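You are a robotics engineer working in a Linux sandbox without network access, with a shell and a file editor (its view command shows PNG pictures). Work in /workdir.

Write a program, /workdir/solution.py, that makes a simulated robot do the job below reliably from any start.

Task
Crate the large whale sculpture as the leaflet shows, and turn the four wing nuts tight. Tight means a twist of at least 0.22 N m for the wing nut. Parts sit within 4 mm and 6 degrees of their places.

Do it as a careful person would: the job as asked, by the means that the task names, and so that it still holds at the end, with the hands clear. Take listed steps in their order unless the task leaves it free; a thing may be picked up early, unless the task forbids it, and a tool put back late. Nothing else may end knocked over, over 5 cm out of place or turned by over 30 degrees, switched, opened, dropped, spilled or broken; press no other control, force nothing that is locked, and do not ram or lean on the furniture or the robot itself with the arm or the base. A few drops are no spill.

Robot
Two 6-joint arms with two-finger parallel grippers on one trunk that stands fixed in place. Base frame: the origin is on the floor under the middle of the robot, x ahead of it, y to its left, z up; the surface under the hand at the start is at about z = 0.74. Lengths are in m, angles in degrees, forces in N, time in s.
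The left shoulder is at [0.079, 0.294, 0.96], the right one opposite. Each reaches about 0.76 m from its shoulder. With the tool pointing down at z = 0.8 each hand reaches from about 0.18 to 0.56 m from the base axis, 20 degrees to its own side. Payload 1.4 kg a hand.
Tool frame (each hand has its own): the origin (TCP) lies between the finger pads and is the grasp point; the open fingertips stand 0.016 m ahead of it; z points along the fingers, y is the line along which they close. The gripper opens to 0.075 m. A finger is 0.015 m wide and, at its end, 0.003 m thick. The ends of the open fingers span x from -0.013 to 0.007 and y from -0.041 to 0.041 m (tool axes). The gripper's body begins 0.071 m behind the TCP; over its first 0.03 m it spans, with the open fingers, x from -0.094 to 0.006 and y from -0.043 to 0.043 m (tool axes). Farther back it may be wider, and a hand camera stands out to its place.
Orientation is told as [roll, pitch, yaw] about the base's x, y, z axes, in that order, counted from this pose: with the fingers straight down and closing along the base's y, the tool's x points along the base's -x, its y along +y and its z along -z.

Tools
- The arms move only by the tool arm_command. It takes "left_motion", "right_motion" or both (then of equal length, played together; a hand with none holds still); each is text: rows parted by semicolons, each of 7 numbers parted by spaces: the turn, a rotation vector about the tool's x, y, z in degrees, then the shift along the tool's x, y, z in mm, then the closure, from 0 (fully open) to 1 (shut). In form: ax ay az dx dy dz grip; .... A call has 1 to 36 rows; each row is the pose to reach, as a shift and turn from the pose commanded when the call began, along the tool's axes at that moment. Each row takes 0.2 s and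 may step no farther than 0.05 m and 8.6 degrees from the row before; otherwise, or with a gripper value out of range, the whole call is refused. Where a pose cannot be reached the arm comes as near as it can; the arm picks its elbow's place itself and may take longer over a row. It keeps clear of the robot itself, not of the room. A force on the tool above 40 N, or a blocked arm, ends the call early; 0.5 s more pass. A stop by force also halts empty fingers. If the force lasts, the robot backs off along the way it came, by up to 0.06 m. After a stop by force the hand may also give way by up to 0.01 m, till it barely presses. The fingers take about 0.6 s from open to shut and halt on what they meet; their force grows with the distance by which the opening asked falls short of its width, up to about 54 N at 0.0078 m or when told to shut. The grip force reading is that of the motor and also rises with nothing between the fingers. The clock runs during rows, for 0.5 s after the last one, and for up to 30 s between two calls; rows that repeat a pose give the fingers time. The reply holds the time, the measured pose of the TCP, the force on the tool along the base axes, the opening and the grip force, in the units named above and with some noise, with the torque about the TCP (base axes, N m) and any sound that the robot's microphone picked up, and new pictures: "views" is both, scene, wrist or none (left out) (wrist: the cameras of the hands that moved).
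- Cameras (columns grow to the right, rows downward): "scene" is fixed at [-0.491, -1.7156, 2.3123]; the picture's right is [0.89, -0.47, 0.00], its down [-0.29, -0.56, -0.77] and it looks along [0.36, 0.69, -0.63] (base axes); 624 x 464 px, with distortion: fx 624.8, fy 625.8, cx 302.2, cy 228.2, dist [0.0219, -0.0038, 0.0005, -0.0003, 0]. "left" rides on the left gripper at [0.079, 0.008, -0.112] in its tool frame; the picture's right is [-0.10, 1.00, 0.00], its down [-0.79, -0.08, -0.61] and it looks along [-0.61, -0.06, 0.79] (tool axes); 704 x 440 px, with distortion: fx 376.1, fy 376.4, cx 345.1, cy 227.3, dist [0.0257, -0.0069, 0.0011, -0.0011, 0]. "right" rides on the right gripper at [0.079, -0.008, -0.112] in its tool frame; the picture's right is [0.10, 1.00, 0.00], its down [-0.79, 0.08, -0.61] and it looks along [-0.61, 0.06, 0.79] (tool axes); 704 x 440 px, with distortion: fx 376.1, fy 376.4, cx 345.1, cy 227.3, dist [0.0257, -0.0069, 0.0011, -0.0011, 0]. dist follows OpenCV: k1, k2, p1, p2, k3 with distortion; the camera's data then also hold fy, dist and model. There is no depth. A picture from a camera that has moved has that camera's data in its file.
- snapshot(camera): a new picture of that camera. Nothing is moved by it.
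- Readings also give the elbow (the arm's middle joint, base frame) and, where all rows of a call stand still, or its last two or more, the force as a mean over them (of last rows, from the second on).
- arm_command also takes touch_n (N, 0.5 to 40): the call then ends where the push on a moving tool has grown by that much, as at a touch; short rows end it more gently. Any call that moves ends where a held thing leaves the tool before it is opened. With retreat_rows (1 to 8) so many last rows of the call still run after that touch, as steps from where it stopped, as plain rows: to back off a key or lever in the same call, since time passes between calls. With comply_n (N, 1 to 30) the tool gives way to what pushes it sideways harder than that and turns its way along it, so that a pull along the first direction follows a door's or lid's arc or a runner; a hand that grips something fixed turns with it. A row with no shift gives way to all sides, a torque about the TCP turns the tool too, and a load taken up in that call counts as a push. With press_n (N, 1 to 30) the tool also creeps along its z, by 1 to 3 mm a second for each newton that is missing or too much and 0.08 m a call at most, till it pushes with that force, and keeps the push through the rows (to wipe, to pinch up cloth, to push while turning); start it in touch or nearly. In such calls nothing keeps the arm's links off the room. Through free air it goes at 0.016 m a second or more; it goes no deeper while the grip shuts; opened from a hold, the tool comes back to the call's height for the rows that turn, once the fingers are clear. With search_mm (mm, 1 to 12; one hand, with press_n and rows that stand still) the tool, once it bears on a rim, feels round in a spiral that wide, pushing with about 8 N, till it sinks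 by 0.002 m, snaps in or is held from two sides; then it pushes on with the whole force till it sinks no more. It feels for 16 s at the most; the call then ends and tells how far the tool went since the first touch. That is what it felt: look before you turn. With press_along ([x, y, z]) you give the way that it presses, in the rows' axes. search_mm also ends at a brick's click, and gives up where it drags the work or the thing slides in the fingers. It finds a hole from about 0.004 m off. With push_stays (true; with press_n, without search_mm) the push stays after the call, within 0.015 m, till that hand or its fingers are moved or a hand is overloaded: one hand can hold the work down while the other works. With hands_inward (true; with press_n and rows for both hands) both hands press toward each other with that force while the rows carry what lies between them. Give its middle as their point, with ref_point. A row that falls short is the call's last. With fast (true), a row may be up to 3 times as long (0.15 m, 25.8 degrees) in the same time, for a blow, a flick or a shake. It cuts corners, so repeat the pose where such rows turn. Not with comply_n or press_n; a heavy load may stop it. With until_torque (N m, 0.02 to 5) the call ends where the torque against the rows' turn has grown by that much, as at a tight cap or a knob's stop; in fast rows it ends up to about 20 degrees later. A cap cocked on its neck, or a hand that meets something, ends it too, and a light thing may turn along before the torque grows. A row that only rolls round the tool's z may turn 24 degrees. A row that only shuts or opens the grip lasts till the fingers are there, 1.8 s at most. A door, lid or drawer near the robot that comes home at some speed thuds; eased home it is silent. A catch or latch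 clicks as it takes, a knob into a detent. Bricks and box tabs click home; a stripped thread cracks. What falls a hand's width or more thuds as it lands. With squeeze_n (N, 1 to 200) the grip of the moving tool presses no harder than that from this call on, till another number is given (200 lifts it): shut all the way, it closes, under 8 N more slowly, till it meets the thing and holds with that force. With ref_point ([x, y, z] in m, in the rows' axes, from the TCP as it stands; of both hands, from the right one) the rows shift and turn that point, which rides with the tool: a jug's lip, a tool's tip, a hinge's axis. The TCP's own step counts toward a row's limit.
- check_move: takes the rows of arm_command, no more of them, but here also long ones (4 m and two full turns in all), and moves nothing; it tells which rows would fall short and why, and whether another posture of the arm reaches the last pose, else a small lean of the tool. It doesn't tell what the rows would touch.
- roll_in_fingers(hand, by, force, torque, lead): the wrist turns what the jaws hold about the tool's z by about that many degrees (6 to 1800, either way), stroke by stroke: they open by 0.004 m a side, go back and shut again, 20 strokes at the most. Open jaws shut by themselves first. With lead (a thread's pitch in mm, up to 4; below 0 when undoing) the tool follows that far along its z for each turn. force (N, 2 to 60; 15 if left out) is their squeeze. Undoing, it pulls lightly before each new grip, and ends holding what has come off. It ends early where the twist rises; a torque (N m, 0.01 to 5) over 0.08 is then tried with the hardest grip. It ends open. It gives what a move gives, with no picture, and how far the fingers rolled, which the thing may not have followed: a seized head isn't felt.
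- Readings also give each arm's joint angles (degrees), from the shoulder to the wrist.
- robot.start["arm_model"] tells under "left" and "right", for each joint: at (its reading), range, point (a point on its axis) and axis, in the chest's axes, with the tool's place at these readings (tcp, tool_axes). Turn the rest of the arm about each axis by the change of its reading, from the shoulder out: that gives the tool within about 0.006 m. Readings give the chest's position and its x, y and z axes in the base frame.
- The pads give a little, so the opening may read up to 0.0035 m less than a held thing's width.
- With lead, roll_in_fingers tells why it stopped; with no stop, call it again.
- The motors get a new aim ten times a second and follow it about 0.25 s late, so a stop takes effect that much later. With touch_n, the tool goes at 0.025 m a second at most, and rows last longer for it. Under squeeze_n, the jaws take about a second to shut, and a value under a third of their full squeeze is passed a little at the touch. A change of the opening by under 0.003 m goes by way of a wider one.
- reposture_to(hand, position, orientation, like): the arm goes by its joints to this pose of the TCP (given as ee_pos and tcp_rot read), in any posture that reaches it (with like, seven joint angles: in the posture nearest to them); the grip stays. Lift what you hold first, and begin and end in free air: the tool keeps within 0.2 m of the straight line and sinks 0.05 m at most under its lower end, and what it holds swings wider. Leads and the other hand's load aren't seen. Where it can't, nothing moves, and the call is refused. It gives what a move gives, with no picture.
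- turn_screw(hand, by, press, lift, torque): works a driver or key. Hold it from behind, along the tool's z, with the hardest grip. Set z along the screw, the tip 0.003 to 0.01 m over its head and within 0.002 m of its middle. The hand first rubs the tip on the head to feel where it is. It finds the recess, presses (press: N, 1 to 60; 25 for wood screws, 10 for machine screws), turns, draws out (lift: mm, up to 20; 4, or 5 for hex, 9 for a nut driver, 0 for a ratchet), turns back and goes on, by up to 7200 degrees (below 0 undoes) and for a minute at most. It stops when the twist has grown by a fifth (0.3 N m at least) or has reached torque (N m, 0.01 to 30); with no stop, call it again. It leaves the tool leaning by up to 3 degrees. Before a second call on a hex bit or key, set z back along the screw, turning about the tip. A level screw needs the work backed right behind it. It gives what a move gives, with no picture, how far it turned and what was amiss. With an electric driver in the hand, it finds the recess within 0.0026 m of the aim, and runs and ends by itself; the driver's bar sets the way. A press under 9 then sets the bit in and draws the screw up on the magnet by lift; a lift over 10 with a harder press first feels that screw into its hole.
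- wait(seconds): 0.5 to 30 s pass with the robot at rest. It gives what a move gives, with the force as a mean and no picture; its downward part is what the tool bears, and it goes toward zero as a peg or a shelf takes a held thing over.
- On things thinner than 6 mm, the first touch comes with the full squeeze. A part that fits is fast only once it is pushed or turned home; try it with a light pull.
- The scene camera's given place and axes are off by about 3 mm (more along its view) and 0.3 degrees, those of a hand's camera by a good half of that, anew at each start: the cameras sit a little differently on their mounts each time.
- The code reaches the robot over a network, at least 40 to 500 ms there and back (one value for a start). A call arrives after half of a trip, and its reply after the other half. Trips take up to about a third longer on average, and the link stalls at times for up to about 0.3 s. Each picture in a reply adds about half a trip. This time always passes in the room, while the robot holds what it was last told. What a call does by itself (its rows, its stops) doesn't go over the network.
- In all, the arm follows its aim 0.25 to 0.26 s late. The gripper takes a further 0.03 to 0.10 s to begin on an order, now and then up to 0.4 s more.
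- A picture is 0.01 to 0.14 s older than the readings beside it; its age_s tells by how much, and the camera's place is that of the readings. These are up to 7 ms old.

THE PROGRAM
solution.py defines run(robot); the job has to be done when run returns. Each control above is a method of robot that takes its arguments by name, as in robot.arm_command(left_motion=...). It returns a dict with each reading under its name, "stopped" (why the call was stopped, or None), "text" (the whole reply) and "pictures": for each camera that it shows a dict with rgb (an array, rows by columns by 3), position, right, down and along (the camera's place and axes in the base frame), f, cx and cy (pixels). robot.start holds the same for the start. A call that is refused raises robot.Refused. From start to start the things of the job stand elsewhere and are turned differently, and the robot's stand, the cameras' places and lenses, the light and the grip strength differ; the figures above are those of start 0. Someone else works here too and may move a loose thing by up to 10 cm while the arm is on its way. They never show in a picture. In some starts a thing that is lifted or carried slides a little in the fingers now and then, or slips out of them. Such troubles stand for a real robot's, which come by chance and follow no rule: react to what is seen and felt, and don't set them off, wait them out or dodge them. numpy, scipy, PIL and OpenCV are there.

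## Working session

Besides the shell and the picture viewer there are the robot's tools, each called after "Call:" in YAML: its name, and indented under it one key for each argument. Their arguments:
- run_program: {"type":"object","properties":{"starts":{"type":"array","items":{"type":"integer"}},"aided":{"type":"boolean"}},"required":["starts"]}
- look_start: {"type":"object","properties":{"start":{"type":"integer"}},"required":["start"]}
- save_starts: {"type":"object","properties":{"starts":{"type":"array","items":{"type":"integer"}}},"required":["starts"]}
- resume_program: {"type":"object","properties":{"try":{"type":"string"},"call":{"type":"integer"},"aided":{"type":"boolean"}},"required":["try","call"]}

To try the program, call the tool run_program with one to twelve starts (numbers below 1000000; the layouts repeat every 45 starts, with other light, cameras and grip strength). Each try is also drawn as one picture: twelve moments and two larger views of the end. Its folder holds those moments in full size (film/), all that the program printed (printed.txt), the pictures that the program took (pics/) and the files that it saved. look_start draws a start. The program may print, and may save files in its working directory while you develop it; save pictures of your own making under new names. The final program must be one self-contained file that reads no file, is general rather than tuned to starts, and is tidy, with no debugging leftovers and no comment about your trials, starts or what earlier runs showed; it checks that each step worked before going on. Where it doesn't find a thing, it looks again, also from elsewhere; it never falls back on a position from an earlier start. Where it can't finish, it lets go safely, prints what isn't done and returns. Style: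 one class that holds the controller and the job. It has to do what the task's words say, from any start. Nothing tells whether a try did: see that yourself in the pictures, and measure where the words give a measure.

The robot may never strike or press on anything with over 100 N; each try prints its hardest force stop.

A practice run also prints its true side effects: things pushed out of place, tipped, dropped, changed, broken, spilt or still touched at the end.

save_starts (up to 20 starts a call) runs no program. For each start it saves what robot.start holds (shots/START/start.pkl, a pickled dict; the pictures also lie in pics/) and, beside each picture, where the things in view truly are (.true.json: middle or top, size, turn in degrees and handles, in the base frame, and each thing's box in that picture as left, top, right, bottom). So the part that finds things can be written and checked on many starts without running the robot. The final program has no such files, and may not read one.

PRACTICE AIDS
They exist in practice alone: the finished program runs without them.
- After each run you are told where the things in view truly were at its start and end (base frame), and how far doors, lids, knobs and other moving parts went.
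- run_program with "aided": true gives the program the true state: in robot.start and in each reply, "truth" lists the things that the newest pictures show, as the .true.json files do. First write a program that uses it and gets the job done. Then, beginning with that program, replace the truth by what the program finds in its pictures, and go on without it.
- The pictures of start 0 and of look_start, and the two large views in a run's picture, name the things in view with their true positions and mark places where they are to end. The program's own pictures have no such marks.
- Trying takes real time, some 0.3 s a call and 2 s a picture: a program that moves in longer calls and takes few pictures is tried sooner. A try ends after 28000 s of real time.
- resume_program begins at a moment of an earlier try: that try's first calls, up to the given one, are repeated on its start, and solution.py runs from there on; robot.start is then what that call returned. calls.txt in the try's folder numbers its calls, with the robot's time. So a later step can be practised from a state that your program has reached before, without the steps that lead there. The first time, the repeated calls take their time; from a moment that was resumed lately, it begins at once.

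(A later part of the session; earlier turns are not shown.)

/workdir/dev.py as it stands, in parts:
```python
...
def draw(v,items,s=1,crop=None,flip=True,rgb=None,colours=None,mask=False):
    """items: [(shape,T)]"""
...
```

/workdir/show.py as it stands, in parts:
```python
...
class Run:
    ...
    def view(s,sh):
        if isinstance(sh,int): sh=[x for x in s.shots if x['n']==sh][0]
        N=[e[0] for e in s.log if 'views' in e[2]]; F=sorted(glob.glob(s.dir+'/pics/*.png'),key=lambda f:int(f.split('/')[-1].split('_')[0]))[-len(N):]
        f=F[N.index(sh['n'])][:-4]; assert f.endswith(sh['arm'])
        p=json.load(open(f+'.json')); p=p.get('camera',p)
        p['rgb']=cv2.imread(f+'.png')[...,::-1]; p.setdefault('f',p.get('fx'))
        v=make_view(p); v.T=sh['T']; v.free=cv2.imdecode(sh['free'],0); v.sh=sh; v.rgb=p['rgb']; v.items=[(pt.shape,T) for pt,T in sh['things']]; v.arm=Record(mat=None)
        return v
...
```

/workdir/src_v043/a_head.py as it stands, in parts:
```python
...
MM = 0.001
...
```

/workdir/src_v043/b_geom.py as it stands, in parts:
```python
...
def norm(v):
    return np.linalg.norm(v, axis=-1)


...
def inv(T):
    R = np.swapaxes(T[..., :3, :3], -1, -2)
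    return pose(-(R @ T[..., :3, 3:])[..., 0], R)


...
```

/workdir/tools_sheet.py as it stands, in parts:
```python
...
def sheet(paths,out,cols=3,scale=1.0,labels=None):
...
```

```bash
cd /workdir && sed -n 1,30p src/d_parts.py && sed -n 80,104p src/d_parts.py && sed -n 186,200p src/d_parts.py; grep -h "twist\|STROKE\|STOPPED\|tight\|track nut" runs/043_start169/trace.txt | awk '$1>="[735" && $1<="[830" && length($1)==4' | cut -c1-150 | head -90
```

```text
# ---------------------------------------------------------------- the kit (millimetres)

TABLE = -25.7
RODS = [(x, y) for x in (63, -63) for y in (118, -118)]
ROD_TOP = 111.5
SLOTS = (22.0, -64.0)
SUNK = -4.8                 # the floor of the slots and sockets
POST_TOP = SUNK + 95
LID_TOP = POST_TOP + 9.5
RACK_FLOOR = 6.0
NUT_TRAVEL = (106.9, 100.7)  # the height of a nut's foot where the thread starts, and on the lid
PITCH = 1.0


def base_shape():
    """The plate with its sockets, slots and rods, and the four corner stops round it."""
    plate = rectangle(168, 278)
    pieces = prism(plate, -11, 0) + block(plate, TABLE, SUNK)
    top = [(-29.5, 29.5, 30.6, 139), (-29.5, 29.5, -55.4, 13.4), (-29.5, 29.5, -139, -72.6)]
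    for s in (1, -1):
        top += [(29.5 * s, 48.4 * s, -139, 139), (29.5 * s, 84 * s, -103.4, 103.4), (77.6 * s, 84 * s, -139, 139),
                (-84, 84, 132.6 * s, 139 * s)]
    for x0, x1, y0, y1 in top:
        pieces += block([(x, y) for x in (x0, x1) for y in (y0, y1)], -11, 0)
    for x, y in RODS:
        pieces += pocket(rectangle(29.2, 29.2, x, y), -SUNK) + block(circle(2.7, x, y, 6), SUNK, ROD_TOP)
        pieces += tube((x, y, 0, 2.8), (x, y, 85, 2.8)) + tube((x, y, 88, 2.95), (x, y, 109, 2.95))
        pieces += rim(circle(2.2, x, y, 6), ROD_TOP, hollow=True)
    for s in (1, -1):
        pieces += rim(rectangle(192, 21, 0, 30.5 * s), top, hollow=True)
        pieces += block(rectangle(272, 40, 0, 61 * s), 0, top) + block(rectangle(40, 162, 116 * s), 0, top)
        for r in (1, -1):
            pieces += rim(circle(3.85, 118 * s, 63 * r, 8), top, hollow=True)
    return make_shape(pieces, 4.0)


def nut_shape():
    wing = np.array([(7.6, 2.5), (13.2, 4.8), (17.8, 11), (17.5, 16.3), (14.6, 18.3), (9.3, 16.1), (6.5, 9)])
    pieces = tube((0, 0, 0.5, 7.9), (0, 0, 8.3, 7.8)) + block(circle(7.7, n=10), 0, 8.8) + rim(circle(3.4), 8.8, hollow=True)
    pieces += rim(circle(7.7, n=16), 8.8) + rim(circle(7.8, n=16), 0, -1) + rim(circle(3.4), 0, -1, True)
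    for yaw in (0, 180):
        pieces += moved(stood_up(prism(wing, -1.7, 1.7) + block(wing, -1.8, 1.8)), flat(0, 0, 0, yaw))
    return make_shape(pieces, 1.5)


def whale_shape():
    """Its head points along +x."""
    wide = 1.11
    body = [(-54, 28.8, 3.5), (-44, 24.6, 5.5), (-32, 21.2, 8.5), (-18, 20, 12.2), (0, 20.6, 16.8), (20, 20.1, 19.7),
            (40, 20.2, 19.9), (54, 19, 18.9), (66, 17.7, 14.4), (74, 17.6, 10), (79, 18, 5.8)]
    fins = [[(50.7, 23, 12.1), (43.9, 35.6, 8.2), (33.6, 42.8, 6), (9.2, 51.2, 2.3), (20.2, 36.2, 4.2), (30.5, 22, 12.7)],
            [(-51.8, 5, 28.1), (-62.5, 22.2, 30.3), (-80.6, 38, 33.2), (-76.3, 18.8, 31.7), (-70.5, 0, 31.6)]]
    pieces = tube(*[(x, 0, z, r) for x, z, r in body])
        kit.racks[name] = [make_part(name + " rack", rack_shape(length, places), "wood", deck=16.5) for places in (rack_places(), ())]
    kit.lid = make_part(
        "lid", lid_shape(), "wood", twins=[EZ], weight=2.0, skews=[EY * 6, EY * 12], snug=(0.7, 0.7, 0.6, 0.3, 0.3, 0.4),
        deck=LID_TOP - POST_TOP,
        holds=[hold((0, y, z), EX, 21, abs(y) / 10 + (z - 23) / 6) for y in (0, 12, -12) for z in (23, 26)])
    kit.nut = make_part(
        "nut", nut_shape(), "grey", twins=[EZ], snug=(0.6, 0.6, 1, 2, 2, 10),
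        lying=[(90, 0, 0), (90, 15, 0), (90, -15, 0), (122, 0, 0)],
        skews=[EZ * 15, EZ * 30, EZ * 45, *[(roll, 0, yaw) for roll in (15, 30, 42) for yaw in (0, 20, -20, 40, -40)]],
        holds=[hold((0, 0, 6), EY, 16, 0, 11.5, skew=(0, 0, 45)), hold((0, 0, 6), EY, 16, 0.7, 12.7, across=3.2, skew=(0, 0, 45)),
               hold((0, 0, 13), EX, 35.6, 1.5, 9, skew=(0, 0, 15), span=10),
               *[hold((14.5 * s, 0, 13.5), EY, 3.6, 2, 12, True, skew=(42, 0, 40), span=5) for s in (1, -1)],
               *[hold((13 * s, 0, 12), (-0.75 * s, 0, 0.66), 11, 6, 13, True, skew=(0, 0, 20), span=0) for s in (1, -1)]])
    return kit

[735 1537] STROKE left (-63.0 118.0 106.9|0.0 0.0 39.0) 165 tilt 10
[740 1550] twist 6.2 0 -0.45 [-0.2  0.8 -0.6] [-0.2 -0.   1.5] F [-1.  1.  0.] w 4.7
[741 1553] twist 6.2 33 -0.01 [-0.2 -1.2  0.1] [ 0.5 -0.1 -0.3] F [0. 1. 1.] w 2.7
[744 1559] twist 6.2 0 -0.03 [ 1.  -1.6 -0.3] [ 0.4  0.4 -0.1] F [ 0. -1.  1.] w 2.5
[745 1562] twist 6.2 33 -0.01 [ 0.9 -1.6  0.3] [ 0.4  0.  -0.6] F [-3.  2. -2.] w 2.5
[748 1568] twist 6.0 0 0.01 [-0.4 -1.8 -0.7] [ 0.4  0.1 -0.2] F [-0. -0.  0.] w 2.9
[749 1571] twist 6.0 33 -0.01 [ 0.1 -1.  -0.4] [ 0.2 -0.1 -0.6] F [2. 1. 2.] w 2.9
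[752 1577] twist 5.5 0 -0.01 [ 1.6 -1.8 -0.1] [ 0.4  0.2 -0.2] F [-0. -1.  1.] w 2.5
[753 1580] twist 5.5 33 0.03 [ 2.1 -0.7  0.5] [ 0.1  0.  -0.8] F [-4.  2. -0.] w 2.5
[756 1585] twist 5.2 0 -0.10 [ 2.6 -0.8  0.4] [ 0.2  0.2 -0.3] F [-1.  0.  0.] w 2.6
[757 1588] twist 5.2 33 0.02 [ 2.9 -0.6  0.3] [ 0.2  0.2 -0.8] F [-1.  0.  1.] w 2.6
[760 1594] twist 4.9 0 -0.05 [ 1.  -1.4 -0.5] [ 0.3  0.2 -0.1] F [-2.  0. -0.] w 2.7
[761 1597] twist 4.9 33 0.00 [ 1.3 -0.8  0.1] [ 0.3  0.2 -0.6] F [-3.  2. -0.] w 2.7
[764 1603] twist 4.5 0 -0.09 [ 0.8 -1.2 -0.5] [ 0.2  0.2 -0.2] F [-3.  1. -0.] w 2.8
[765 1606] twist 4.5 33 0.02 [ 1.  -0.7 -0.1] [ 0.4 -0.  -0.5] F [-5.  3.  1.] w 2.8
[768 1612] twist 4.0 0 -0.06 [ 1.9 -2.  -0.1] [ 0.2  0.1 -0.2] F [-1. -0.  0.] w 2.6
[769 1616] twist 4.0 33 -0.05 [ 2.5 -0.7  0.7] [ 0.2  0.1 -0.5] F [ 0.  1. -1.] w 2.6
[772 1621] twist 3.5 0 -0.05 [ 0.6 -1.3 -0.9] [ 0.3  0.2 -0.3] F [-3.  1. -0.] w 2.6
[773 1624] twist 3.5 33 0.01 [ 1.5 -0.9 -0.2] [ 0.3  0.  -0.4] F [-4.  2.  0.] w 2.6
[776 1631] twist 3.0 0 -0.05 [ 1.3 -1.4 -0.2] [ 0.5  0.2 -0.1] F [-2.  1.  0.] w 2.5
[777 1634] twist 3.0 33 -0.00 [ 2.1 -0.7  0.4] [ 0.1  0.2 -0.3] F [-4.  2. -1.] w 2.5
[780 1640] twist 2.4 0 -0.03 [ 0.3 -1.8 -2. ] [ 0.4  0.2 -0.3] F [-1.  0.  0.] w 2.8
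[781 1643] twist 2.4 33 0.02 [ 1.  -0.6 -2. ] [ 0.3  0.1 -0.6] F [0. 1. 1.] w 2.8
[784 1649] twist 2.0 0 -0.08 [ 1.7 -1.4 -1.1] [ 0.2  0.1 -0.1] F [-2.  1. -0.] w 2.6
[785 1650] twist 2.0 11 0.05 [ 1.1 -0.3 -0.9] [-0.   0.  -0.1] F [-1. -0.  1.] w 2.6
[786 1652] twist 2.0 22 -0.04 [ 2.  -0.5 -1. ] [ 0.2  0.5 -0.7] F [-4.  2. -1.] w 2.6
[787 1654] twist 2.0 33 -0.03 [ 2.4 -0.4 -0.7] [-0.1  0.4 -0.7] F [-2.  1.  1.] w 2.6
[790 1660] twist 1.5 0 -0.01 [ 1.1 -1.9 -0.5] [ 0.2  0.  -0.1] F [-0.  0.  0.] w 2.7
[791 1662] twist 1.5 11 0.27 [ 1.  -2.1 -0.7] [-0.1  0.  -2.1] F [ 3. -2. -2.] w 3.3
[792 1663] twist 1.5 12 0.30 [ 0.7 -0.9  0.4] [-0.1  0.1 -2.7] F [-0. -1.  2.] w 3.3
[793 1664] twist 1.5 13 0.30 [ 1.  -2.1  0.1] [-0.1  0.2 -2.6] F [-1. -1.  1.] w 2.8
[794 1665] twist 1.5 14 0.52 [ 0.6 -0.7 -0.3] [-0.2  0.3 -3.5] F [-0. -2. -1.] w 3.0
[798 1671] twist 1.1 0 -0.11 [-0.2  8.6 -1. ] [-1.8  0.2  0.7] F [-1.  0.  2.] w 9.7
[799 1673] twist 1.1 11 -0.27 [ 8.6  2.5 -2.7] [-0.4  1.7  1.8] F [-1.  0.  0.] w 3.0
[800 1674] twist 1.1 22 0.40 [ 8.2 -8.8 -2.5] [ 1.5  1.8 -3.4] F [-4.  1.  1.] w 7.4
[801 1676] twist 1.1 23 0.38 [ 8.  -8.2 -2.7] [ 1.5  1.7 -3.6] F [-3. -1.  2.] w 7.0
[802 1676] twist 1.1 24 0.36 [ 8.1 -8.8 -2.5] [ 1.5  1.6 -3.7] F [-4. -0.  1.] w 7.1
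[803 1678] twist 1.1 25 0.29 [ 7.7 -9.7 -2.9] [ 2.   1.4 -3.2] F [-5.  1.  1.] w 7.4
[804 1679] twist 1.1 26 0.17 [  7.5 -10.1  -3.2] [ 2.2  1.4 -2.6] F [-3. -1.  4.] w 7.2
[805 1680] STOPPED arm_command stopped in row 2 (left hand): the held thing left the tool; the commanded pose is now the measured one
[805 1680] twist 1.1 27 -0.03 [  9.2 -11.   -6.9] [ 2.1  1.8 -1. ] F [-3.  2. -0.] w 0.0
[806 1681] twist 1.1 33 0.03 [ 1.1  2.6 -0.3] [-0.6 -0.4 -0.4] F [-5.  3. -2.] w 0.0
[809 1687] twist 0.7 0 -0.11 [ 1.   8.5 -1.3] [-1.5  0.6  0.8] F [-3.  1.  0.] w 9.9
[810 1689] twist 0.7 7 -0.30 [ 7.2  5.9 -3.1] [-1.   1.3  1.6] F [ 3. -1.  1.] w 5.6
[811 1690] twist 0.7 14 0.28 [ 9.5 -0.7 -3.5] [-0.1  2.1 -2.2] F [ 2. -2.  2.] w 2.8
[812 1691] twist 0.7 15 0.34 [ 9.6 -1.1 -2.8] [ 0.   2.2 -3.2] F [-3.  0.  0.] w 3.0
[813 1692] twist 0.7 16 0.37 [ 9.4 -1.7 -3.1] [ 0.1  2.3 -3.5] F [-5.  2.  1.] w 3.6
[814 1693] twist 0.7 17 0.41 [ 9.8 -2.7 -3. ] [ 0.5  2.4 -3.9] F [-6.  1. -0.] w 4.2
[818 1700] twist 0.6 0 -0.10 [ 0.6  9.  -1.6] [-2.1  0.2  0.6] F [-2.  1.  1.] w 10.0
[819 1701] twist 0.6 7 -0.34 [ 7.5  6.2 -2.8] [-1.2  1.6  1.7] F [-1.  1. -0.] w 5.8
[820 1702] twist 0.6 14 0.28 [ 9.5 -0.1 -3.7] [-0.1  2.  -1.9] F [ 1. -2.  1.] w 3.0
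[821 1704] twist 0.6 15 0.36 [ 9.7 -0.7 -3. ] [ 0.1  2.2 -2.9] F [-2. -0.  2.] w 3.2
[822 1704] twist 0.6 16 0.38 [ 9.8 -1.8 -3. ] [ 0.2  2.2 -3.3] F [-2.  0.  2.] w 3.7
[823 1706] twist 0.6 17 0.47 [10.  -2.7 -2.9] [ 0.6  2.2 -3.6] F [-4.  0.  0.] w 4.0
[827 1712] twist 0.5 0 -0.08 [ 1.8  8.5 -1.2] [-1.7  0.2  0.6] F [-1.  1.  2.] w 9.9
[828 1713] twist 0.5 7 -0.20 [ 8.6  6.3 -2.9] [-1.2  1.7  0.7] F [-1. -0.  1.] w 5.4
[829 1714] twist 0.5 14 0.23 [10.3 -0.4 -4. ] [-0.1  1.9 -1.9] F [ 0. -1.  2.] w 2.8
[830 1716] twist 0.5 15 0.29 [ 9.8 -1.  -4. ] [ 0.   2.3 -2.6] F [-6.  2.  1.] w 3.3
```

```bash
cd /workdir && cat show.py | head -50; ls runs/043_start169/pics | tail -60 | tr '\n' ' '
```

```text
from dev import *
import harness as H
class Run:
    def __init__(s,name,kit=None):
        s.dir='/workdir/runs/'+name; s.kit=kit or make_kit(); s.log,s.shots=H.loads(open(s.dir+'/log.pkl','rb').read(),s.kit)
    def view(s,sh):
        if isinstance(sh,int): sh=[x for x in s.shots if x['n']==sh][0]
        N=[e[0] for e in s.log if 'views' in e[2]]; F=sorted(glob.glob(s.dir+'/pics/*.png'),key=lambda f:int(f.split('/')[-1].split('_')[0]))[-len(N):]
        f=F[N.index(sh['n'])][:-4]; assert f.endswith(sh['arm'])
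        p=json.load(open(f+'.json')); p=p.get('camera',p)
        p['rgb']=cv2.imread(f+'.png')[...,::-1]; p.setdefault('f',p.get('fx'))
        v=make_view(p); v.T=sh['T']; v.free=cv2.imdecode(sh['free'],0); v.sh=sh; v.rgb=p['rgb']; v.items=[(pt.shape,T) for pt,T in sh['things']]; v.arm=Record(mat=None)
        return v
    def state(s,name='end'):
        f=sorted(glob.glob(s.dir+'/ck_%s_*.pkl'%name))[-1] if not name.endswith('.pkl') else s.dir+'/'+name
        J=Crater.__new__(Crater); vars(J).update(H.loads(open(f,'rb').read(),s.kit)); J.kit=s.kit; J.room=room_shape(); J.stand=stand_shape(); J.ghosts=[]
        for arm in J.arms: arm.balls=hand_balls(arm.side)
        J.floor=TABLE*MM
        for t in J.things: t.grudges=np.zeros(2*len(t.part.grasps)); t.stopovers=0; t.rack=getattr(t,"rack",None)
        return J
fmt=H.fmt
if __name__=='__main__':
    # show.py run n1,n2,.. [cols] [scale] [crop x0,y0,x1,y1] [raw]
    R=Run(sys.argv[1]); a=sys.argv[2]
    ns=[x['n'] for x in R.shots if int(a.split('-')[0])<=x['n']<=int(a.split('-')[1])] if '-' in a else [int(x) for x in a.split(',')]
    cols=int(sys.argv[3]) if len(sys.argv)>3 else 3; sc=float(sys.argv[4]) if len(sys.argv)>4 else 0.7
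    crop=[int(x) for x in sys.argv[5].split(',')] if len(sys.argv)>5 and ',' in sys.argv[5] else None
    ims=[]
    for n in ns:
        v=R.view(n); ims.append(draw(v,[] if 'raw' in sys.argv else v.items,max(sc,1),crop,rgb=v.rgb,mask='mask' in sys.argv))
    sheet(ims,'/workdir/tmp/a.png',cols,min(sc,1),ns)
782_left.json 782_left.png 784_left.json 784_left.png 788_left.json 788_left.png 795_left.json 795_left.png 801_left.json 801_left.png 805_left.json 805_left.png 809_left.json 809_left.png 813_left.json 813_left.png 817_left.json 817_left.png 822_left.json 822_left.png 826_left.json 826_left.png 830_left.json 830_left.png 834_left.json 834_left.png 838_left.json 838_left.png 842_left.json 842_left.png 848_left.json 848_left.png 856_left.json 856_left.png 868_left.json 868_left.png 877_left.json 877_left.png 886_left.json 886_left.png 895_left.json 895_left.png 907_left.json 907_left.png 927_left.json 927_left.png 939_left.json 939_left.png 951_left.json 951_left.png 963_left.json 963_left.png 975_left.json 975_left.png 977_left.json 977_left.png 987_left.json 987_left.png 994_left.json 994_left.png 
```

```bash
cd /workdir && python - <<'E'
from show import *
R=Run('043_start169')
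print([x['n'] for x in R.shots if 715<x['n']<830])
for e in R.log:
    if 726<=e[0]<=746: print(e[0],e[1],{k:(v if len(str(v))<60 else str(v)[:60]) for k,v in e[2].items()},e[3].get('stopped'),e[3]['left_gripper_width'],e[3]['left_ee_pos'],e[3]['left_tcp_rot'])
E
grep -v settle runs/043_start169/trace.txt | awk '{n=substr($1,2)+0} n>=712 && n<=760' | cut -c1-170
```

```text
[716, 722, 724, 726, 730, 737, 743, 747, 751, 755, 759, 763, 767, 771, 775, 779, 783, 789, 797, 808, 817, 826]
726 arm_command {'views': 'wrist', 'left_motion': '0 0 0 0 0 0 1.000'} None 0.015 [0.4986, 0.1012, 0.9093] [3.0, 5.1, -134.7]
727 arm_command {'left_motion': '0.697 -0.143 0.043 -0.543 -2.371 0.619 1.000;-0.090 -0.762 0'} None 0.015 [0.4978, 0.1009, 0.9024] [3.7, 4.1, -135.3]
728 arm_command {'left_motion': '-2.019 1.016 0.012 2.532 5.270 -19.910 1.000;-0.149 1.302 -0'} None 0.015 [0.4994, 0.1027, 0.9015] [3.3, 4.1, -135.3]
729 arm_command {'left_motion': '-3.134 0.911 -0.089 2.996 7.179 -29.678 1.000;-1.487 1.191 -'} None 0.015 [0.4999, 0.1041, 0.8965] [3.0, 4.1, -134.9]
730 arm_command {'views': 'wrist', 'left_motion': '0 0 0 0 0 0 1.000'} None 0.015 [0.4999, 0.1041, 0.8965] [3.0, 4.1, -134.9]
731 arm_command {'left_motion': '-0.534 0.047 -0.019 0.211 1.421 -3.640 1.000;-0.578 0.028 0.'} None 0.015 [0.4979, 0.1002, 0.8968] [2.8, 4.4, -135.4]
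732 arm_command {'left_motion': '-0.547 0.193 -3.299 16.909 -2.016 -5.988 1.000;0.179 -0.389 '} None 0.015 [0.4996, 0.1042, 0.8969] [2.3, 3.9, -133.6]
733 arm_command {'left_motion': '0.249 -0.847 0.366 -1.882 -3.167 2.415 1.000;0.033 -0.884 6.'} None 0.015 [0.5002, 0.104, 0.898] [2.6, 4.3, -139.5]
734 arm_command {'left_motion': '-0.000 0.000 0.000 0.000 0.000 0.000 0.684'} None 0.0238 [0.4994, 0.1038, 0.8965] [2.7, 3.9, -139.5]
735 arm_command {'left_motion': '-0.242 0.081 -0.258 0.323 0.633 -6.717 0.684;-0.223 0.069 -0'} None 0.0238 [0.4975, 0.1033, 0.93] [2.4, 3.8, -139.7]
736 arm_command {'left_motion': '-0.000 0.000 -0.000 0.000 0.000 0.000 0.307;0.690 0.285 -1.7'} None 0.0517 [0.4841, 0.0904, 0.9346] [-2.6, -12.0, 31.2]
737 arm_command {'views': 'wrist', 'left_motion': '0 0 0 0 0 0 0.307'} None 0.0517 [0.4841, 0.0903, 0.9348] [-2.7, -12.0, 31.2]
738 arm_command {'left_motion': '-0.209 0.203 0.223 0.192 1.886 6.351 0.307;-0.370 0.221 0.31'} None 0.0517 [0.4876, 0.0948, 0.8983] [-2.0, -11.8, 30.8]
739 arm_command {'left_motion': '0.000 -0.000 -0.000 0.000 0.000 0.000 0.307;1.133 -0.933 -0.', 'fast': True} None 0.0517 [0.4922, 0.0919, 0.8989] [-2.6, -10.6, 65.8]
740 arm_command {'left_motion': '-0.000 0.000 0.000 -0.000 0.000 0.000 1.000'} None 0.0047 [0.491, 0.0935, 0.8992] [-2.3, -10.7, 64.5]
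741 arm_command {'left_motion': '2.928 0.310 15.096 0.110 4.105 -2.141 1.000;5.569 0.284 29.8', 'fast': True, 'until_torque': 0.5} None 0.0027 [0.4978, 0.1076, 0.8987] [2.2, -10.2, -99.7]
742 arm_command {'left_motion': '0.000 0.000 0.000 0.000 -0.000 0.000 0.307;-1.358 -0.000 0.2', 'fast': True} None 0.0517 [0.4903, 0.0932, 0.8978] [-2.4, -10.4, 66.0]
743 arm_command {'views': 'wrist', 'left_motion': '0 0 0 0 0 0 0.307'} None 0.0517 [0.4904, 0.0933, 0.8978] [-2.4, -10.4, 66.0]
744 arm_command {'left_motion': '-0.000 -0.000 0.000 0.000 0.000 0.000 1.000'} None 0.0025 [0.4936, 0.0921, 0.8987] [-3.2, -10.4, 66.4]
745 arm_command {'left_motion': '3.014 0.017 15.112 -0.924 2.870 -2.477 1.000;5.630 -0.011 29', 'fast': True, 'until_torque': 0.5} None 0.0025 [0.4976, 0.1089, 0.8982] [2.1, -10.1, -99.4]
746 arm_command {'left_motion': '-0.000 -0.000 0.000 0.000 0.000 0.000 0.307;-1.291 -0.095 0.', 'fast': True} None 0.0519 [0.4911, 0.0923, 0.8986] [-2.6, -10.5, 65.7]
[714 1502]   track left nut ok share 0.99 seen 60 sur 5 [ 1.85  3.32 -0.75  0.16 -0.21  0.11]
[714 1502]   track left nut ok share 0.97 seen 27 sur 0 [-0.11 -0.38  0.18 -0.04  0.03  0.05]
[716 1505]   track left nut ok share 0.97 seen 79 sur 0 [-0.39 -0.02  0.01  0.01 -0.05 -0.03]
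[720 1510] grip w 15.0
[722 1512]   track left nut ok share 0.83 seen 65 sur 20 [-0.88 -1.63  0.87  0.47 -1.83  0.09]
[724 1517]   track left base ok share 0.70 seen 66 sur 5 [ 0.68 -2.38  1.24 -0.21 -0.22 -0.19]
[724 1517]   track left post ok share 0.95 seen 25 sur 9 [ 1.95 -1.77  0.04 -0.21 -0.4  -0.18]
[724 1517]   track left lid ok share 0.76 seen 311 sur 15 [-1.14  3.08 -2.11  0.17 -0.24 -0.07]
[724 1517]   track left lid ok share 0.76 seen 311 sur 15 [-1.14  3.08 -2.11  0.17 -0.24 -0.07]
[724 1517]   track left nut ok share 0.79 seen 65 sur 0 [-0.05 -0.09 -0.34  0.03 -0.34  0.19]
[724 1517] peck [ 4.2  6.  13. ] [ 4.2  6.1 13.1] F [ 2. -1. -0.] w 15.0
[726 1520]   track left base ok share 0.71 seen 73 sur 14 [ 1.6   1.86  0.15  0.13 -0.2  -0.02]
[726 1520]   track left post ok share 0.85 seen 32 sur 1 [ 0.    0.49  0.01  0.06 -0.02  0.12]
[726 1520]   track left lid ok share 0.82 seen 304 sur 2 [ 0.39 -0.23 -0.18 -0.06  0.08  0.04]
[726 1520]   track left nut ok share 0.75 seen 65 sur 1 [-0.21 -0.06 -0.39  0.09 -1.02  0.47]
[727 1523] peck [-1.8 -2.1 -1.4] [-1.8 -2.2 -1.4] F [-0. -1.  2.] w 15.0
[728 1525] peck [-0.2 -0.8 -1.2] [-0.2 -0.8 -1.2] F [-0.  0.  6.] w 15.0
[730 1529]   track left base ok share 0.68 seen 79 sur 9 [ 0.08  1.69 -1.35  0.21  0.09  0.15]
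[730 1529]   track left post ok share 0.92 seen 34 sur 4 [ 0.94  0.27  0.18  0.15 -0.2   0.02]
[730 1529]   track left lid ok share 0.78 seen 284 sur 6 [ 0.47 -0.29  0.41  0.14  0.27  0.08]
[730 1529]   track left nut ok share 0.86 seen 64 sur 7 [ 0.55  0.15  0.83 -0.44 -0.6  -1.11]
[730 1529] peck [ 0.3  0.3 -4.8] [ 0.3  0.2 -4.7] F [ 2. -2.  6.] w 15.0
[731 1531] swing [-1.4 -2.5  0.3] F [-0.  2.  0.] w 15.0
[732 1533] bottom [0.2 0.2 0.4] [ 0.4 -0.3  0.1] F [-3.  1.  0.] w 15.0
[735 1537] STROKE left (-63.0 118.0 106.9|0.0 0.0 39.0) 165 tilt 10
[737 1545]   track left base ok share 0.95 seen 34 sur 4 [-0.03 -2.3   1.39 -0.2  -0.14 -0.14]
[737 1545]   track left post ok share 0.91 seen 58 sur 9 [-0.67  0.96  0.14  0.02  0.54 -0.02]
[737 1545]   track left lid ok share 0.84 seen 330 sur 12 [-0.87  1.11 -1.53 -0.03 -0.03 -0.34]
[737 1545]   track left nut ok share 0.87 seen 87 sur 0 [ 0.05  0.12  0.43  0.1  -0.17 -0.35]
[740 1550] twist 6.2 0 -0.45 [-0.2  0.8 -0.6] [-0.2 -0.   1.5] F [-1.  1.  0.] w 4.7
[741 1553] twist 6.2 33 -0.01 [-0.2 -1.2  0.1] [ 0.5 -0.1 -0.3] F [0. 1. 1.] w 2.7
[743 1557]   track left base ok share 0.92 seen 52 sur 2 [ 0.    0.66 -1.01  0.09  0.1  -0.03]
[743 1557]   track left post ok share 0.93 seen 51 sur 1 [ 0.26  0.16 -0.09 -0.21 -0.15  0.15]
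[743 1557]   track left lid ok share 0.87 seen 156 sur 3 [ 0.41 -0.29 -0.93 -0.09 -0.19  0.03]
[743 1557]   track left nut ok share 0.90 seen 101 sur 1 [-0.14  0.21  0.68 -0.05 -0.38  0.35]
[744 1559] twist 6.2 0 -0.03 [ 1.  -1.6 -0.3] [ 0.4  0.4 -0.1] F [ 0. -1.  1.] w 2.5
[745 1562] twist 6.2 33 -0.01 [ 0.9 -1.6  0.3] [ 0.4  0.  -0.6] F [-3.  2. -2.] w 2.5
[747 1566]   track left base ok share 0.96 seen 50 sur 1 [-0.88 -0.08 -0.61  0.04  0.13 -0.07]
[747 1566]   track left post ok share 0.90 seen 51 sur 1 [ 0.33  0.18 -0.04  0.12 -0.08  0.05]
[747 1566]   track left lid ok share 0.89 seen 158 sur 3 [ 0.21  0.08 -0.87  0.06 -0.1  -0.08]
[747 1566]   track left nut ok share 0.89 seen 101 sur 1 [-0.21  0.23  0.4  -0.18 -0.54  0.74]
[748 1568] twist 6.0 0 0.01 [-0.4 -1.8 -0.7] [ 0.4  0.1 -0.2] F [-0. -0.  0.] w 2.9
[749 1571] twist 6.0 33 -0.01 [ 0.1 -1.  -0.4] [ 0.2 -0.1 -0.6] F [2. 1. 2.] w 2.9
[751 1575]   track left base ok share 0.92 seen 52 sur 0 [ 0.15  0.41 -0.08  0.05 -0.01 -0.  ]
[751 1575]   track left post ok share 0.95 seen 52 sur 0 [ 0.17  0.06 -0.03 -0.03 -0.05  0.05]
[751 1575]   track left lid ok share 0.85 seen 159 sur 2 [ 0.42 -0.3  -0.76  0.   -0.11  0.06]
[751 1575]   track left nut ok share 0.89 seen 100 sur 1 [ 0.05  0.11  0.51 -0.15 -0.54  0.87]
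[752 1577] twist 5.5 0 -0.01 [ 1.6 -1.8 -0.1] [ 0.4  0.2 -0.2] F [-0. -1.  1.] w 2.5
[753 1580] twist 5.5 33 0.03 [ 2.1 -0.7  0.5] [ 0.1  0.  -0.8] F [-4.  2. -0.] w 2.5
[755 1584]   track left base ok share 0.91 seen 52 sur 2 [ 0.58  0.36  0.01  0.09 -0.09 -0.11]
[755 1584]   track left post ok share 0.97 seen 53 sur 0 [ 0.13  0.07 -0.02 -0.   -0.04 -0.  ]
[755 1584]   track left lid ok share 0.87 seen 160 sur 2 [ 0.21 -0.39 -0.61  0.03 -0.06  0.05]
[755 1584]   track left nut ok share 0.89 seen 99 sur 0 [ 0.05  0.18  0.48 -0.    0.01  1.07]
[756 1585] twist 5.2 0 -0.10 [ 2.6 -0.8  0.4] [ 0.2  0.2 -0.3] F [-1.  0.  0.] w 2.6
[757 1588] twist 5.2 33 0.02 [ 2.9 -0.6  0.3] [ 0.2  0.2 -0.8] F [-1.  0.  1.] w 2.6
[759 1592]   track left base ok share 0.88 seen 51 sur 1 [ 0.18  0.23  0.07  0.05 -0.04 -0.08]
[759 1592]   track left post ok share 0.95 seen 52 sur 0 [ 0.13  0.01 -0.03 -0.   -0.04 -0.01]
[759 1592]   track left lid ok share 0.86 seen 160 sur 1 [ 0.25 -0.23 -0.64  0.01 -0.07  0.02]
[759 1592]   track left nut ok share 0.93 seen 101 sur 1 [-0.11  0.14  0.01 -0.45 -0.4   1.11]
[760 1594] twist 4.9 0 -0.05 [ 1.  -1.4 -0.5] [ 0.3  0.2 -0.1] F [-2.  0. -0.] w 2.7
```

```bash
cd /workdir && python show.py 043_start169 737,743,775,808 2 1.0
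```

```text
(no output)
```

View /workdir/tmp/a.png

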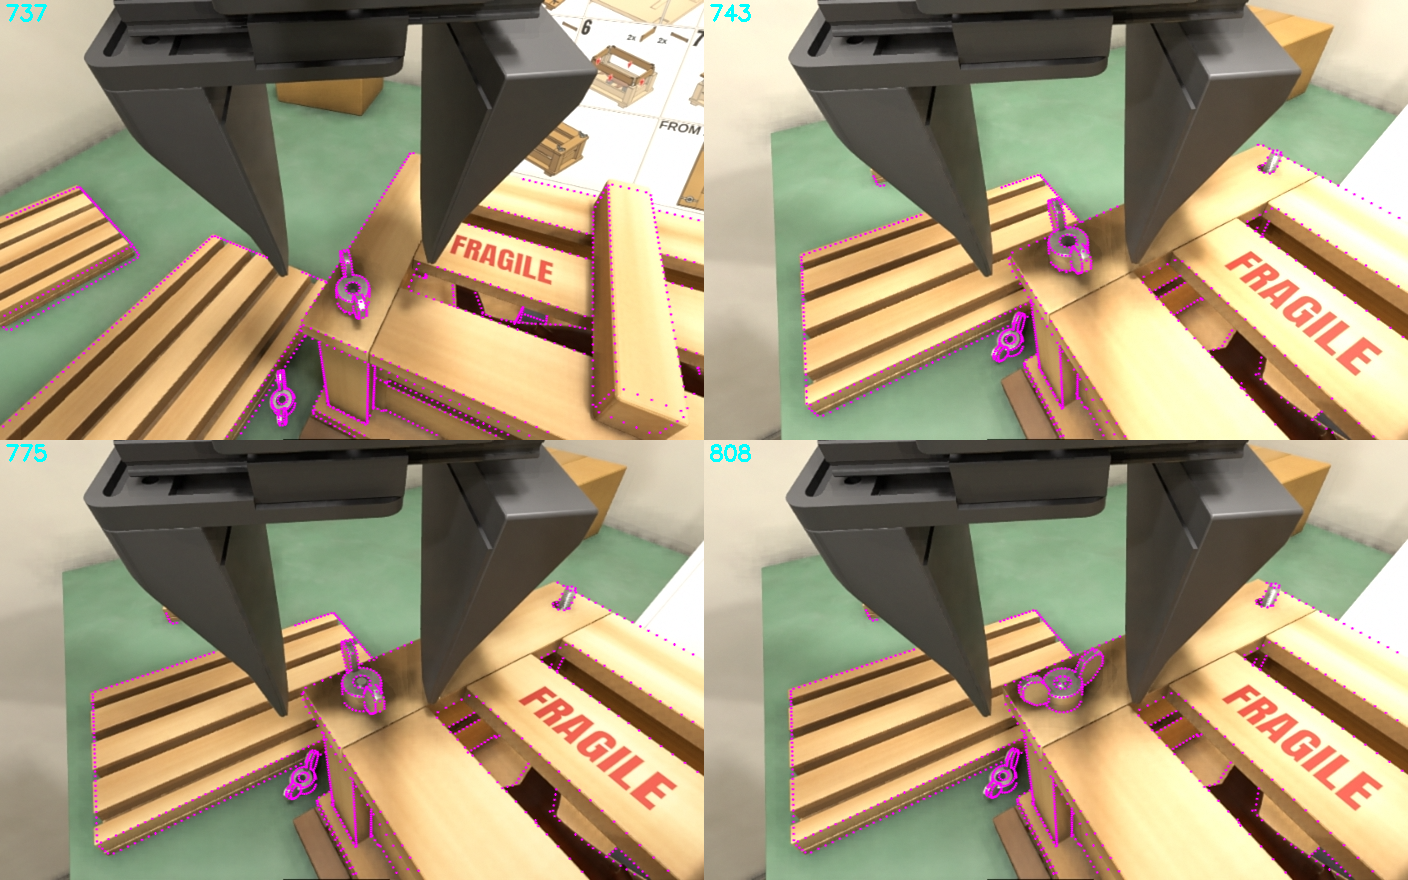

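```bash
cd /workdir && cat > q.py <<'E'
from show import *
ims=[]
for name,lo,hi in (('043_start169',740,780),('043_start153',828,880),('043_start179',856,905),('043_start172',530,580)):
    R=Run(name); ns=[x['n'] for x in R.shots if lo<x['n']<hi]
    for n in (ns[0],ns[-1]):
        v=R.view(n); 
        nuts=[T for pt,T in v.sh['things'] if pt.name=='nut' and T[2,3]>0.09]
        T=min(nuts,key=lambda T:norm(T[:3,3]-v.T[:3,3]))
        tool=[e for e in R.log if e[0]==n][0][4]
        k=0 if v.sh['arm']=='left' else 1
        print(name,n,'nut in cam',np.round((inv(v.T)@T)[:3,3]/MM,1),'nut in tool',np.round((inv(tool[k])@T)[:3,3]/MM,1),'mount',np.round((inv(tool[k])@v.T)[:3,3]/MM,1), 'z',round(T[2,3]/MM,1))
        ims.append(draw(v,[],2,[230,110,480,290],rgb=v.rgb))
sheet(ims,'/workdir/tmp/a.png',4,0.7)
E
python q.py
```

```text
043_start169 743 nut in cam [ -2.5 -17.7 153.7] nut in tool [-0.8 -1.6 17.9] mount [  78.2    9.  -114.7] z 107.3
043_start169 779 nut in cam [  0.7 -19.9 155.4] nut in tool [-0.2  1.4 21.7] mount [  78.5    8.4 -113.5] z 103.1
043_start153 838 nut in cam [ -1.4 -14.7 155.5] nut in tool [-3.8 -2.8 19.7] mount [  79.     6.9 -112.3] z 105.3
043_start153 868 nut in cam [ -0.9 -14.9 155. ] nut in tool [-2.3 -1.4 19.4] mount [  80.1    7.7 -112.4] z 101.7
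043_start179 867 nut in cam [ -1.3 -15.  153.4] nut in tool [-2.9 -1.3 18.1] mount [  78.3    7.4 -112.6] z 105.2
043_start179 895 nut in cam [ -1.4 -15.5 155.5] nut in tool [-2.2 -1.8 19.9] mount [  79.8    7.7 -112.8] z 101.6
043_start172 533 nut in cam [ -3.9 -25.5 147.1] nut in tool [ 9.  -1.4 18.2] mount [  78.2    9.6 -113.7] z 106.1
043_start172 572 nut in cam [ -4.3 -22.8 145.3] nut in tool [ 7.4 -2.4 15.8] mount [  77.6    9.1 -113. ] z 101.3
```

View /workdir/tmp/a.png

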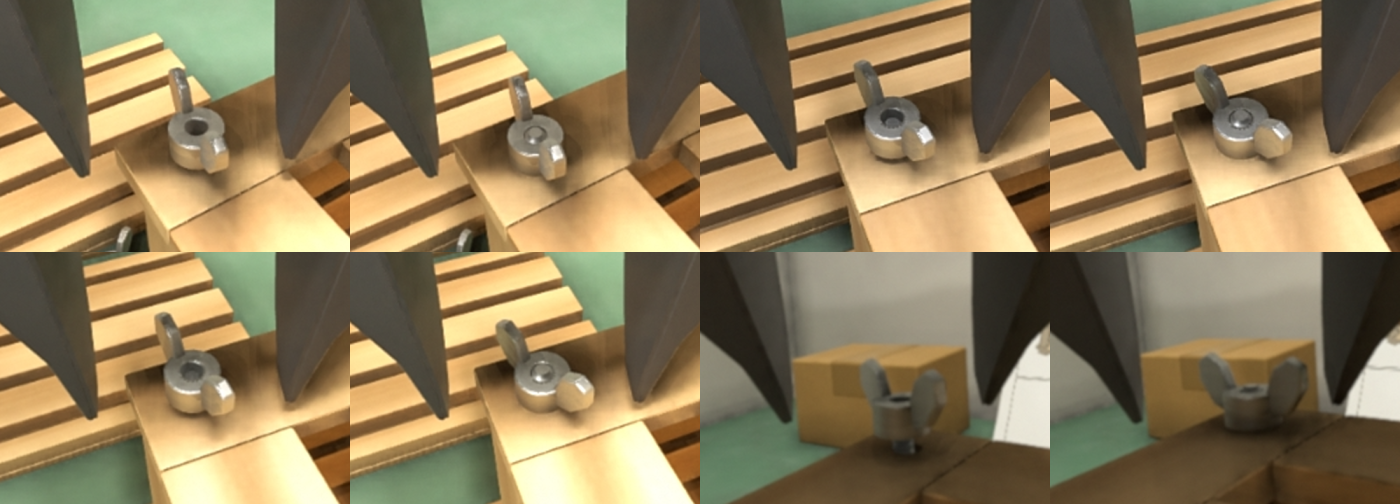

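```bash
cd /workdir && cat t_truth.py; python t_truth.py 043_start169 "lid" 560 800 | awk 'NR%4==1' | head -20;  python t_truth.py 043_start169 "wing nut" 735 810 | head -40; grep -n "track left\|track right" runs/043_start169/trace.txt | grep -i " lid " | awk '{n=substr($1,index($1,"[")+1)+0} n>540' | cut -c1-120 | awk 'NR%2==1' | head -50
```

```text
from show import *
# t_truth.py run name n0 n1 : truth entries in crate frame
R=Run(sys.argv[1]); last=None
for n,control,a,r,tools,aims in R.log:
    if int(sys.argv[3])<=n<=int(sys.argv[4]) and r.get('truth'):
        s=[{k:v for k,v in t.items() if k not in('name','size','box','boxes','handles')} for t in r['truth'] if sys.argv[2] in t['name']]
        if s and s!=last: print(n,s)
        last=s or last
560 [{'centre': [0.559, -0.011, 0.872], 'yaw': -90.0, 'tilt': 0, 'foot_top_z': [0.856, 0.888]}]
612 [{'centre': [0.56, -0.012, 0.872], 'yaw': -89.0, 'tilt': 0, 'foot_top_z': [0.856, 0.888]}]
625 [{'centre': [0.559, -0.013, 0.872], 'yaw': -90.0, 'tilt': 0, 'foot_top_z': [0.856, 0.888]}]
640 [{'centre': [0.558, -0.013, 0.872], 'yaw': -90.0, 'tilt': 0, 'foot_top_z': [0.856, 0.888]}]
657 [{'centre': [0.559, -0.012, 0.872], 'yaw': -90.0, 'tilt': 0, 'foot_top_z': [0.856, 0.888]}]
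668 [{'centre': [0.558, -0.013, 0.872], 'yaw': -90.0, 'tilt': 0, 'foot_top_z': [0.856, 0.888]}]
731 [{'centre': [0.557, -0.012, 0.872], 'yaw': -90.0, 'tilt': 0, 'foot_top_z': [0.856, 0.888]}]
793:[542 1152]   track left lid ok share 0.89 seen 298 sur 0 [-0.46  0.01  0.62 -0.01 -0.07 -0.11]
798:[545 1156]   track left lid ok share 0.87 seen 303 sur 2 [ 0.22  0.16 -0.58  0.12  0.   -0.03]
802:[548 1161]   track left lid ok share 0.86 seen 250 sur 3 [-0.21 -0.31  0.92 -0.18 -0.08 -0.08]
811:[553 1168]   track left lid ok share 0.86 seen 285 sur 1 [-1.92  0.   -1.23  0.2  -0.05  0.1 ]
853:[581 1235]   track right lid ok share 0.85 seen 199 sur 4 [ 0.05  1.46 -0.68  0.39 -0.06  0.34]
860:[585 1241]   track right lid ok share 0.88 seen 175 sur 8 [-0.05  0.85 -0.75  0.19  0.06 -0.1 ]
875:[602 1276]   track right lid ok share 0.88 seen 229 sur 4 [ 0.68  0.1  -0.02  0.17 -0.15  0.11]
887:[613 1302]   track right lid ok share 0.88 seen 221 sur 2 [-0.25  0.2  -0.16  0.05 -0.04  0.02]
903:[630 1344]   track right lid ok share 0.88 seen 232 sur 8 [ 0.31  0.56  0.15 -0.02 -0.01 -0.02]
917:[646 1374]   track right lid ok share 0.84 seen 232 sur 5 [-0.56  0.55  0.16  0.1  -0.02 -0.02]
931:[661 1406]   track right lid ok share 0.75 seen 230 sur 4 [-0.73  0.21  0.12  0.17 -0.   -0.12]
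937:[666 1414]   track right lid ok share 0.90 seen 217 sur 21 [ 0.03  0.92 -0.33  0.11  0.01 -0.08]
955:[686 1452]   track right lid ok share 0.84 seen 208 sur 7 [-0.36  0.56 -0.1  -0.03 -0.01 -0.04]
989:[724 1517]   track left lid ok share 0.76 seen 311 sur 15 [-1.14  3.08 -2.11  0.17 -0.24 -0.07]
995:[726 1520]   track left lid ok share 0.82 seen 304 sur 2 [ 0.39 -0.23 -0.18 -0.06  0.08  0.04]
1009:[737 1545]   track left lid ok share 0.84 seen 330 sur 12 [-0.87  1.11 -1.53 -0.03 -0.03 -0.34]
1021:[747 1566]   track left lid ok share 0.89 seen 158 sur 3 [ 0.21  0.08 -0.87  0.06 -0.1  -0.08]
1033:[755 1584]   track left lid ok share 0.87 seen 160 sur 2 [ 0.21 -0.39 -0.61  0.03 -0.06  0.05]
1045:[763 1601]   track left lid ok share 0.87 seen 160 sur 1 [ 0.17 -0.21 -0.37 -0.02  0.01 -0.02]
1057:[771 1619]   track left lid ok share 0.90 seen 158 sur 1 [ 0.16 -0.15 -0.4   0.   -0.   -0.  ]
1069:[779 1638]   track left lid ok share 0.88 seen 157 sur 1 [ 0.32 -0.07 -0.41  0.01 -0.09  0.02]
1083:[789 1658]   track left lid ok share 0.93 seen 156 sur 0 [ 0.1   0.06 -0.19 -0.   -0.04 -0.02]
1106:[808 1686]   track left lid ok share 0.90 seen 155 sur 2 [ 0.44 -0.27 -0.37 -0.02 -0.04  0.07]
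1126:[826 1710]   track left lid ok share 0.90 seen 154 sur 0 [ 0.17 -0.   -0.18  0.   -0.02 -0.01]
1151:[847 1740]   track left lid ok share 0.91 seen 151 sur 1 [-0.04 -0.04 -0.31 -0.02 -0.05 -0.02]
1187:[878 1781]   track left lid ok share 0.92 seen 155 sur 2 [ 0.53 -0.45 -0.18 -0.    0.03  0.12]
1217:[902 1816]   track left lid ok share 0.86 seen 157 sur 2 [ 0.02 -0.32 -0.14 -0.02 -0.02  0.12]
1238:[916 1839]   track left lid ok share 0.84 seen 292 sur 6 [-0.36  0.03  0.32  0.08  0.1   0.07]
1255:[933 1863]   track left lid ok share 0.94 seen 159 sur 1 [ 0.03 -0.16  0.1   0.01  0.05  0.06]
1287:[962 1901]   track left lid ok share 0.92 seen 161 sur 3 [ 0.38 -0.47 -0.75 -0.   -0.02  0.08]
1318:[987 1936]   track left lid ok share 0.92 seen 154 sur 0 [ 0.08 -0.18 -0.05  0.01  0.03  0.05]
1348:[1011 1970]   track left lid ok share 0.88 seen 154 sur 0 [ 0.12 -0.14 -0.18  0.01  0.    0.04]
1373:[1030 2000]   track left lid ok share 0.92 seen 158 sur 1 [ 0.3  -0.35 -0.24  0.01  0.02  0.09]
1400:[1051 2031]   track left lid ok share 0.93 seen 155 sur 1 [ 0.11 -0.21 -0.13  0.02  0.04  0.07]
1429:[1074 2064]   track left lid ok share 0.91 seen 159 sur 0 [ 0.01 -0.1  -0.09  0.01 -0.    0.04]
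1461:[1101 2102]   track left lid ok share 0.92 seen 161 sur 1 [ 0.26 -0.34 -0.46  0.   -0.01  0.08]
1487:[1121 2131]   track left lid ok share 0.91 seen 155 sur 0 [-0.05 -0.02  0.12 -0.01  0.01  0.01]
1513:[1142 2162]   track left lid ok share 0.93 seen 157 sur 0 [ 0.15 -0.19 -0.05  0.01  0.03  0.06]
1535:[1158 2188]   track left lid ok share 0.92 seen 159 sur 1 [ 0.23 -0.13 -0.56  0.01 -0.04  0.01]
1553:[1169 2208]   track left lid ok share 0.82 seen 288 sur 7 [-0.67  0.52  0.53  0.01  0.03 -0.06]
1584:[1196 2247]   track left lid ok share 0.89 seen 157 sur 0 [ 0.01 -0.01 -0.06  0.   -0.    0.  ]
1613:[1219 2281]   track left lid ok share 0.97 seen 155 sur 0 [ 0.06 -0.07 -0.02  0.    0.    0.02]
1643:[1243 2314]   track left lid ok share 0.92 seen 157 sur 0 [-0.01 -0.04 -0.09  0.01  0.01  0.02]
1672:[1267 2348]   track left lid ok share 0.93 seen 161 sur 1 [ 0.18 -0.19 -0.38 -0.01 -0.03  0.03]
```

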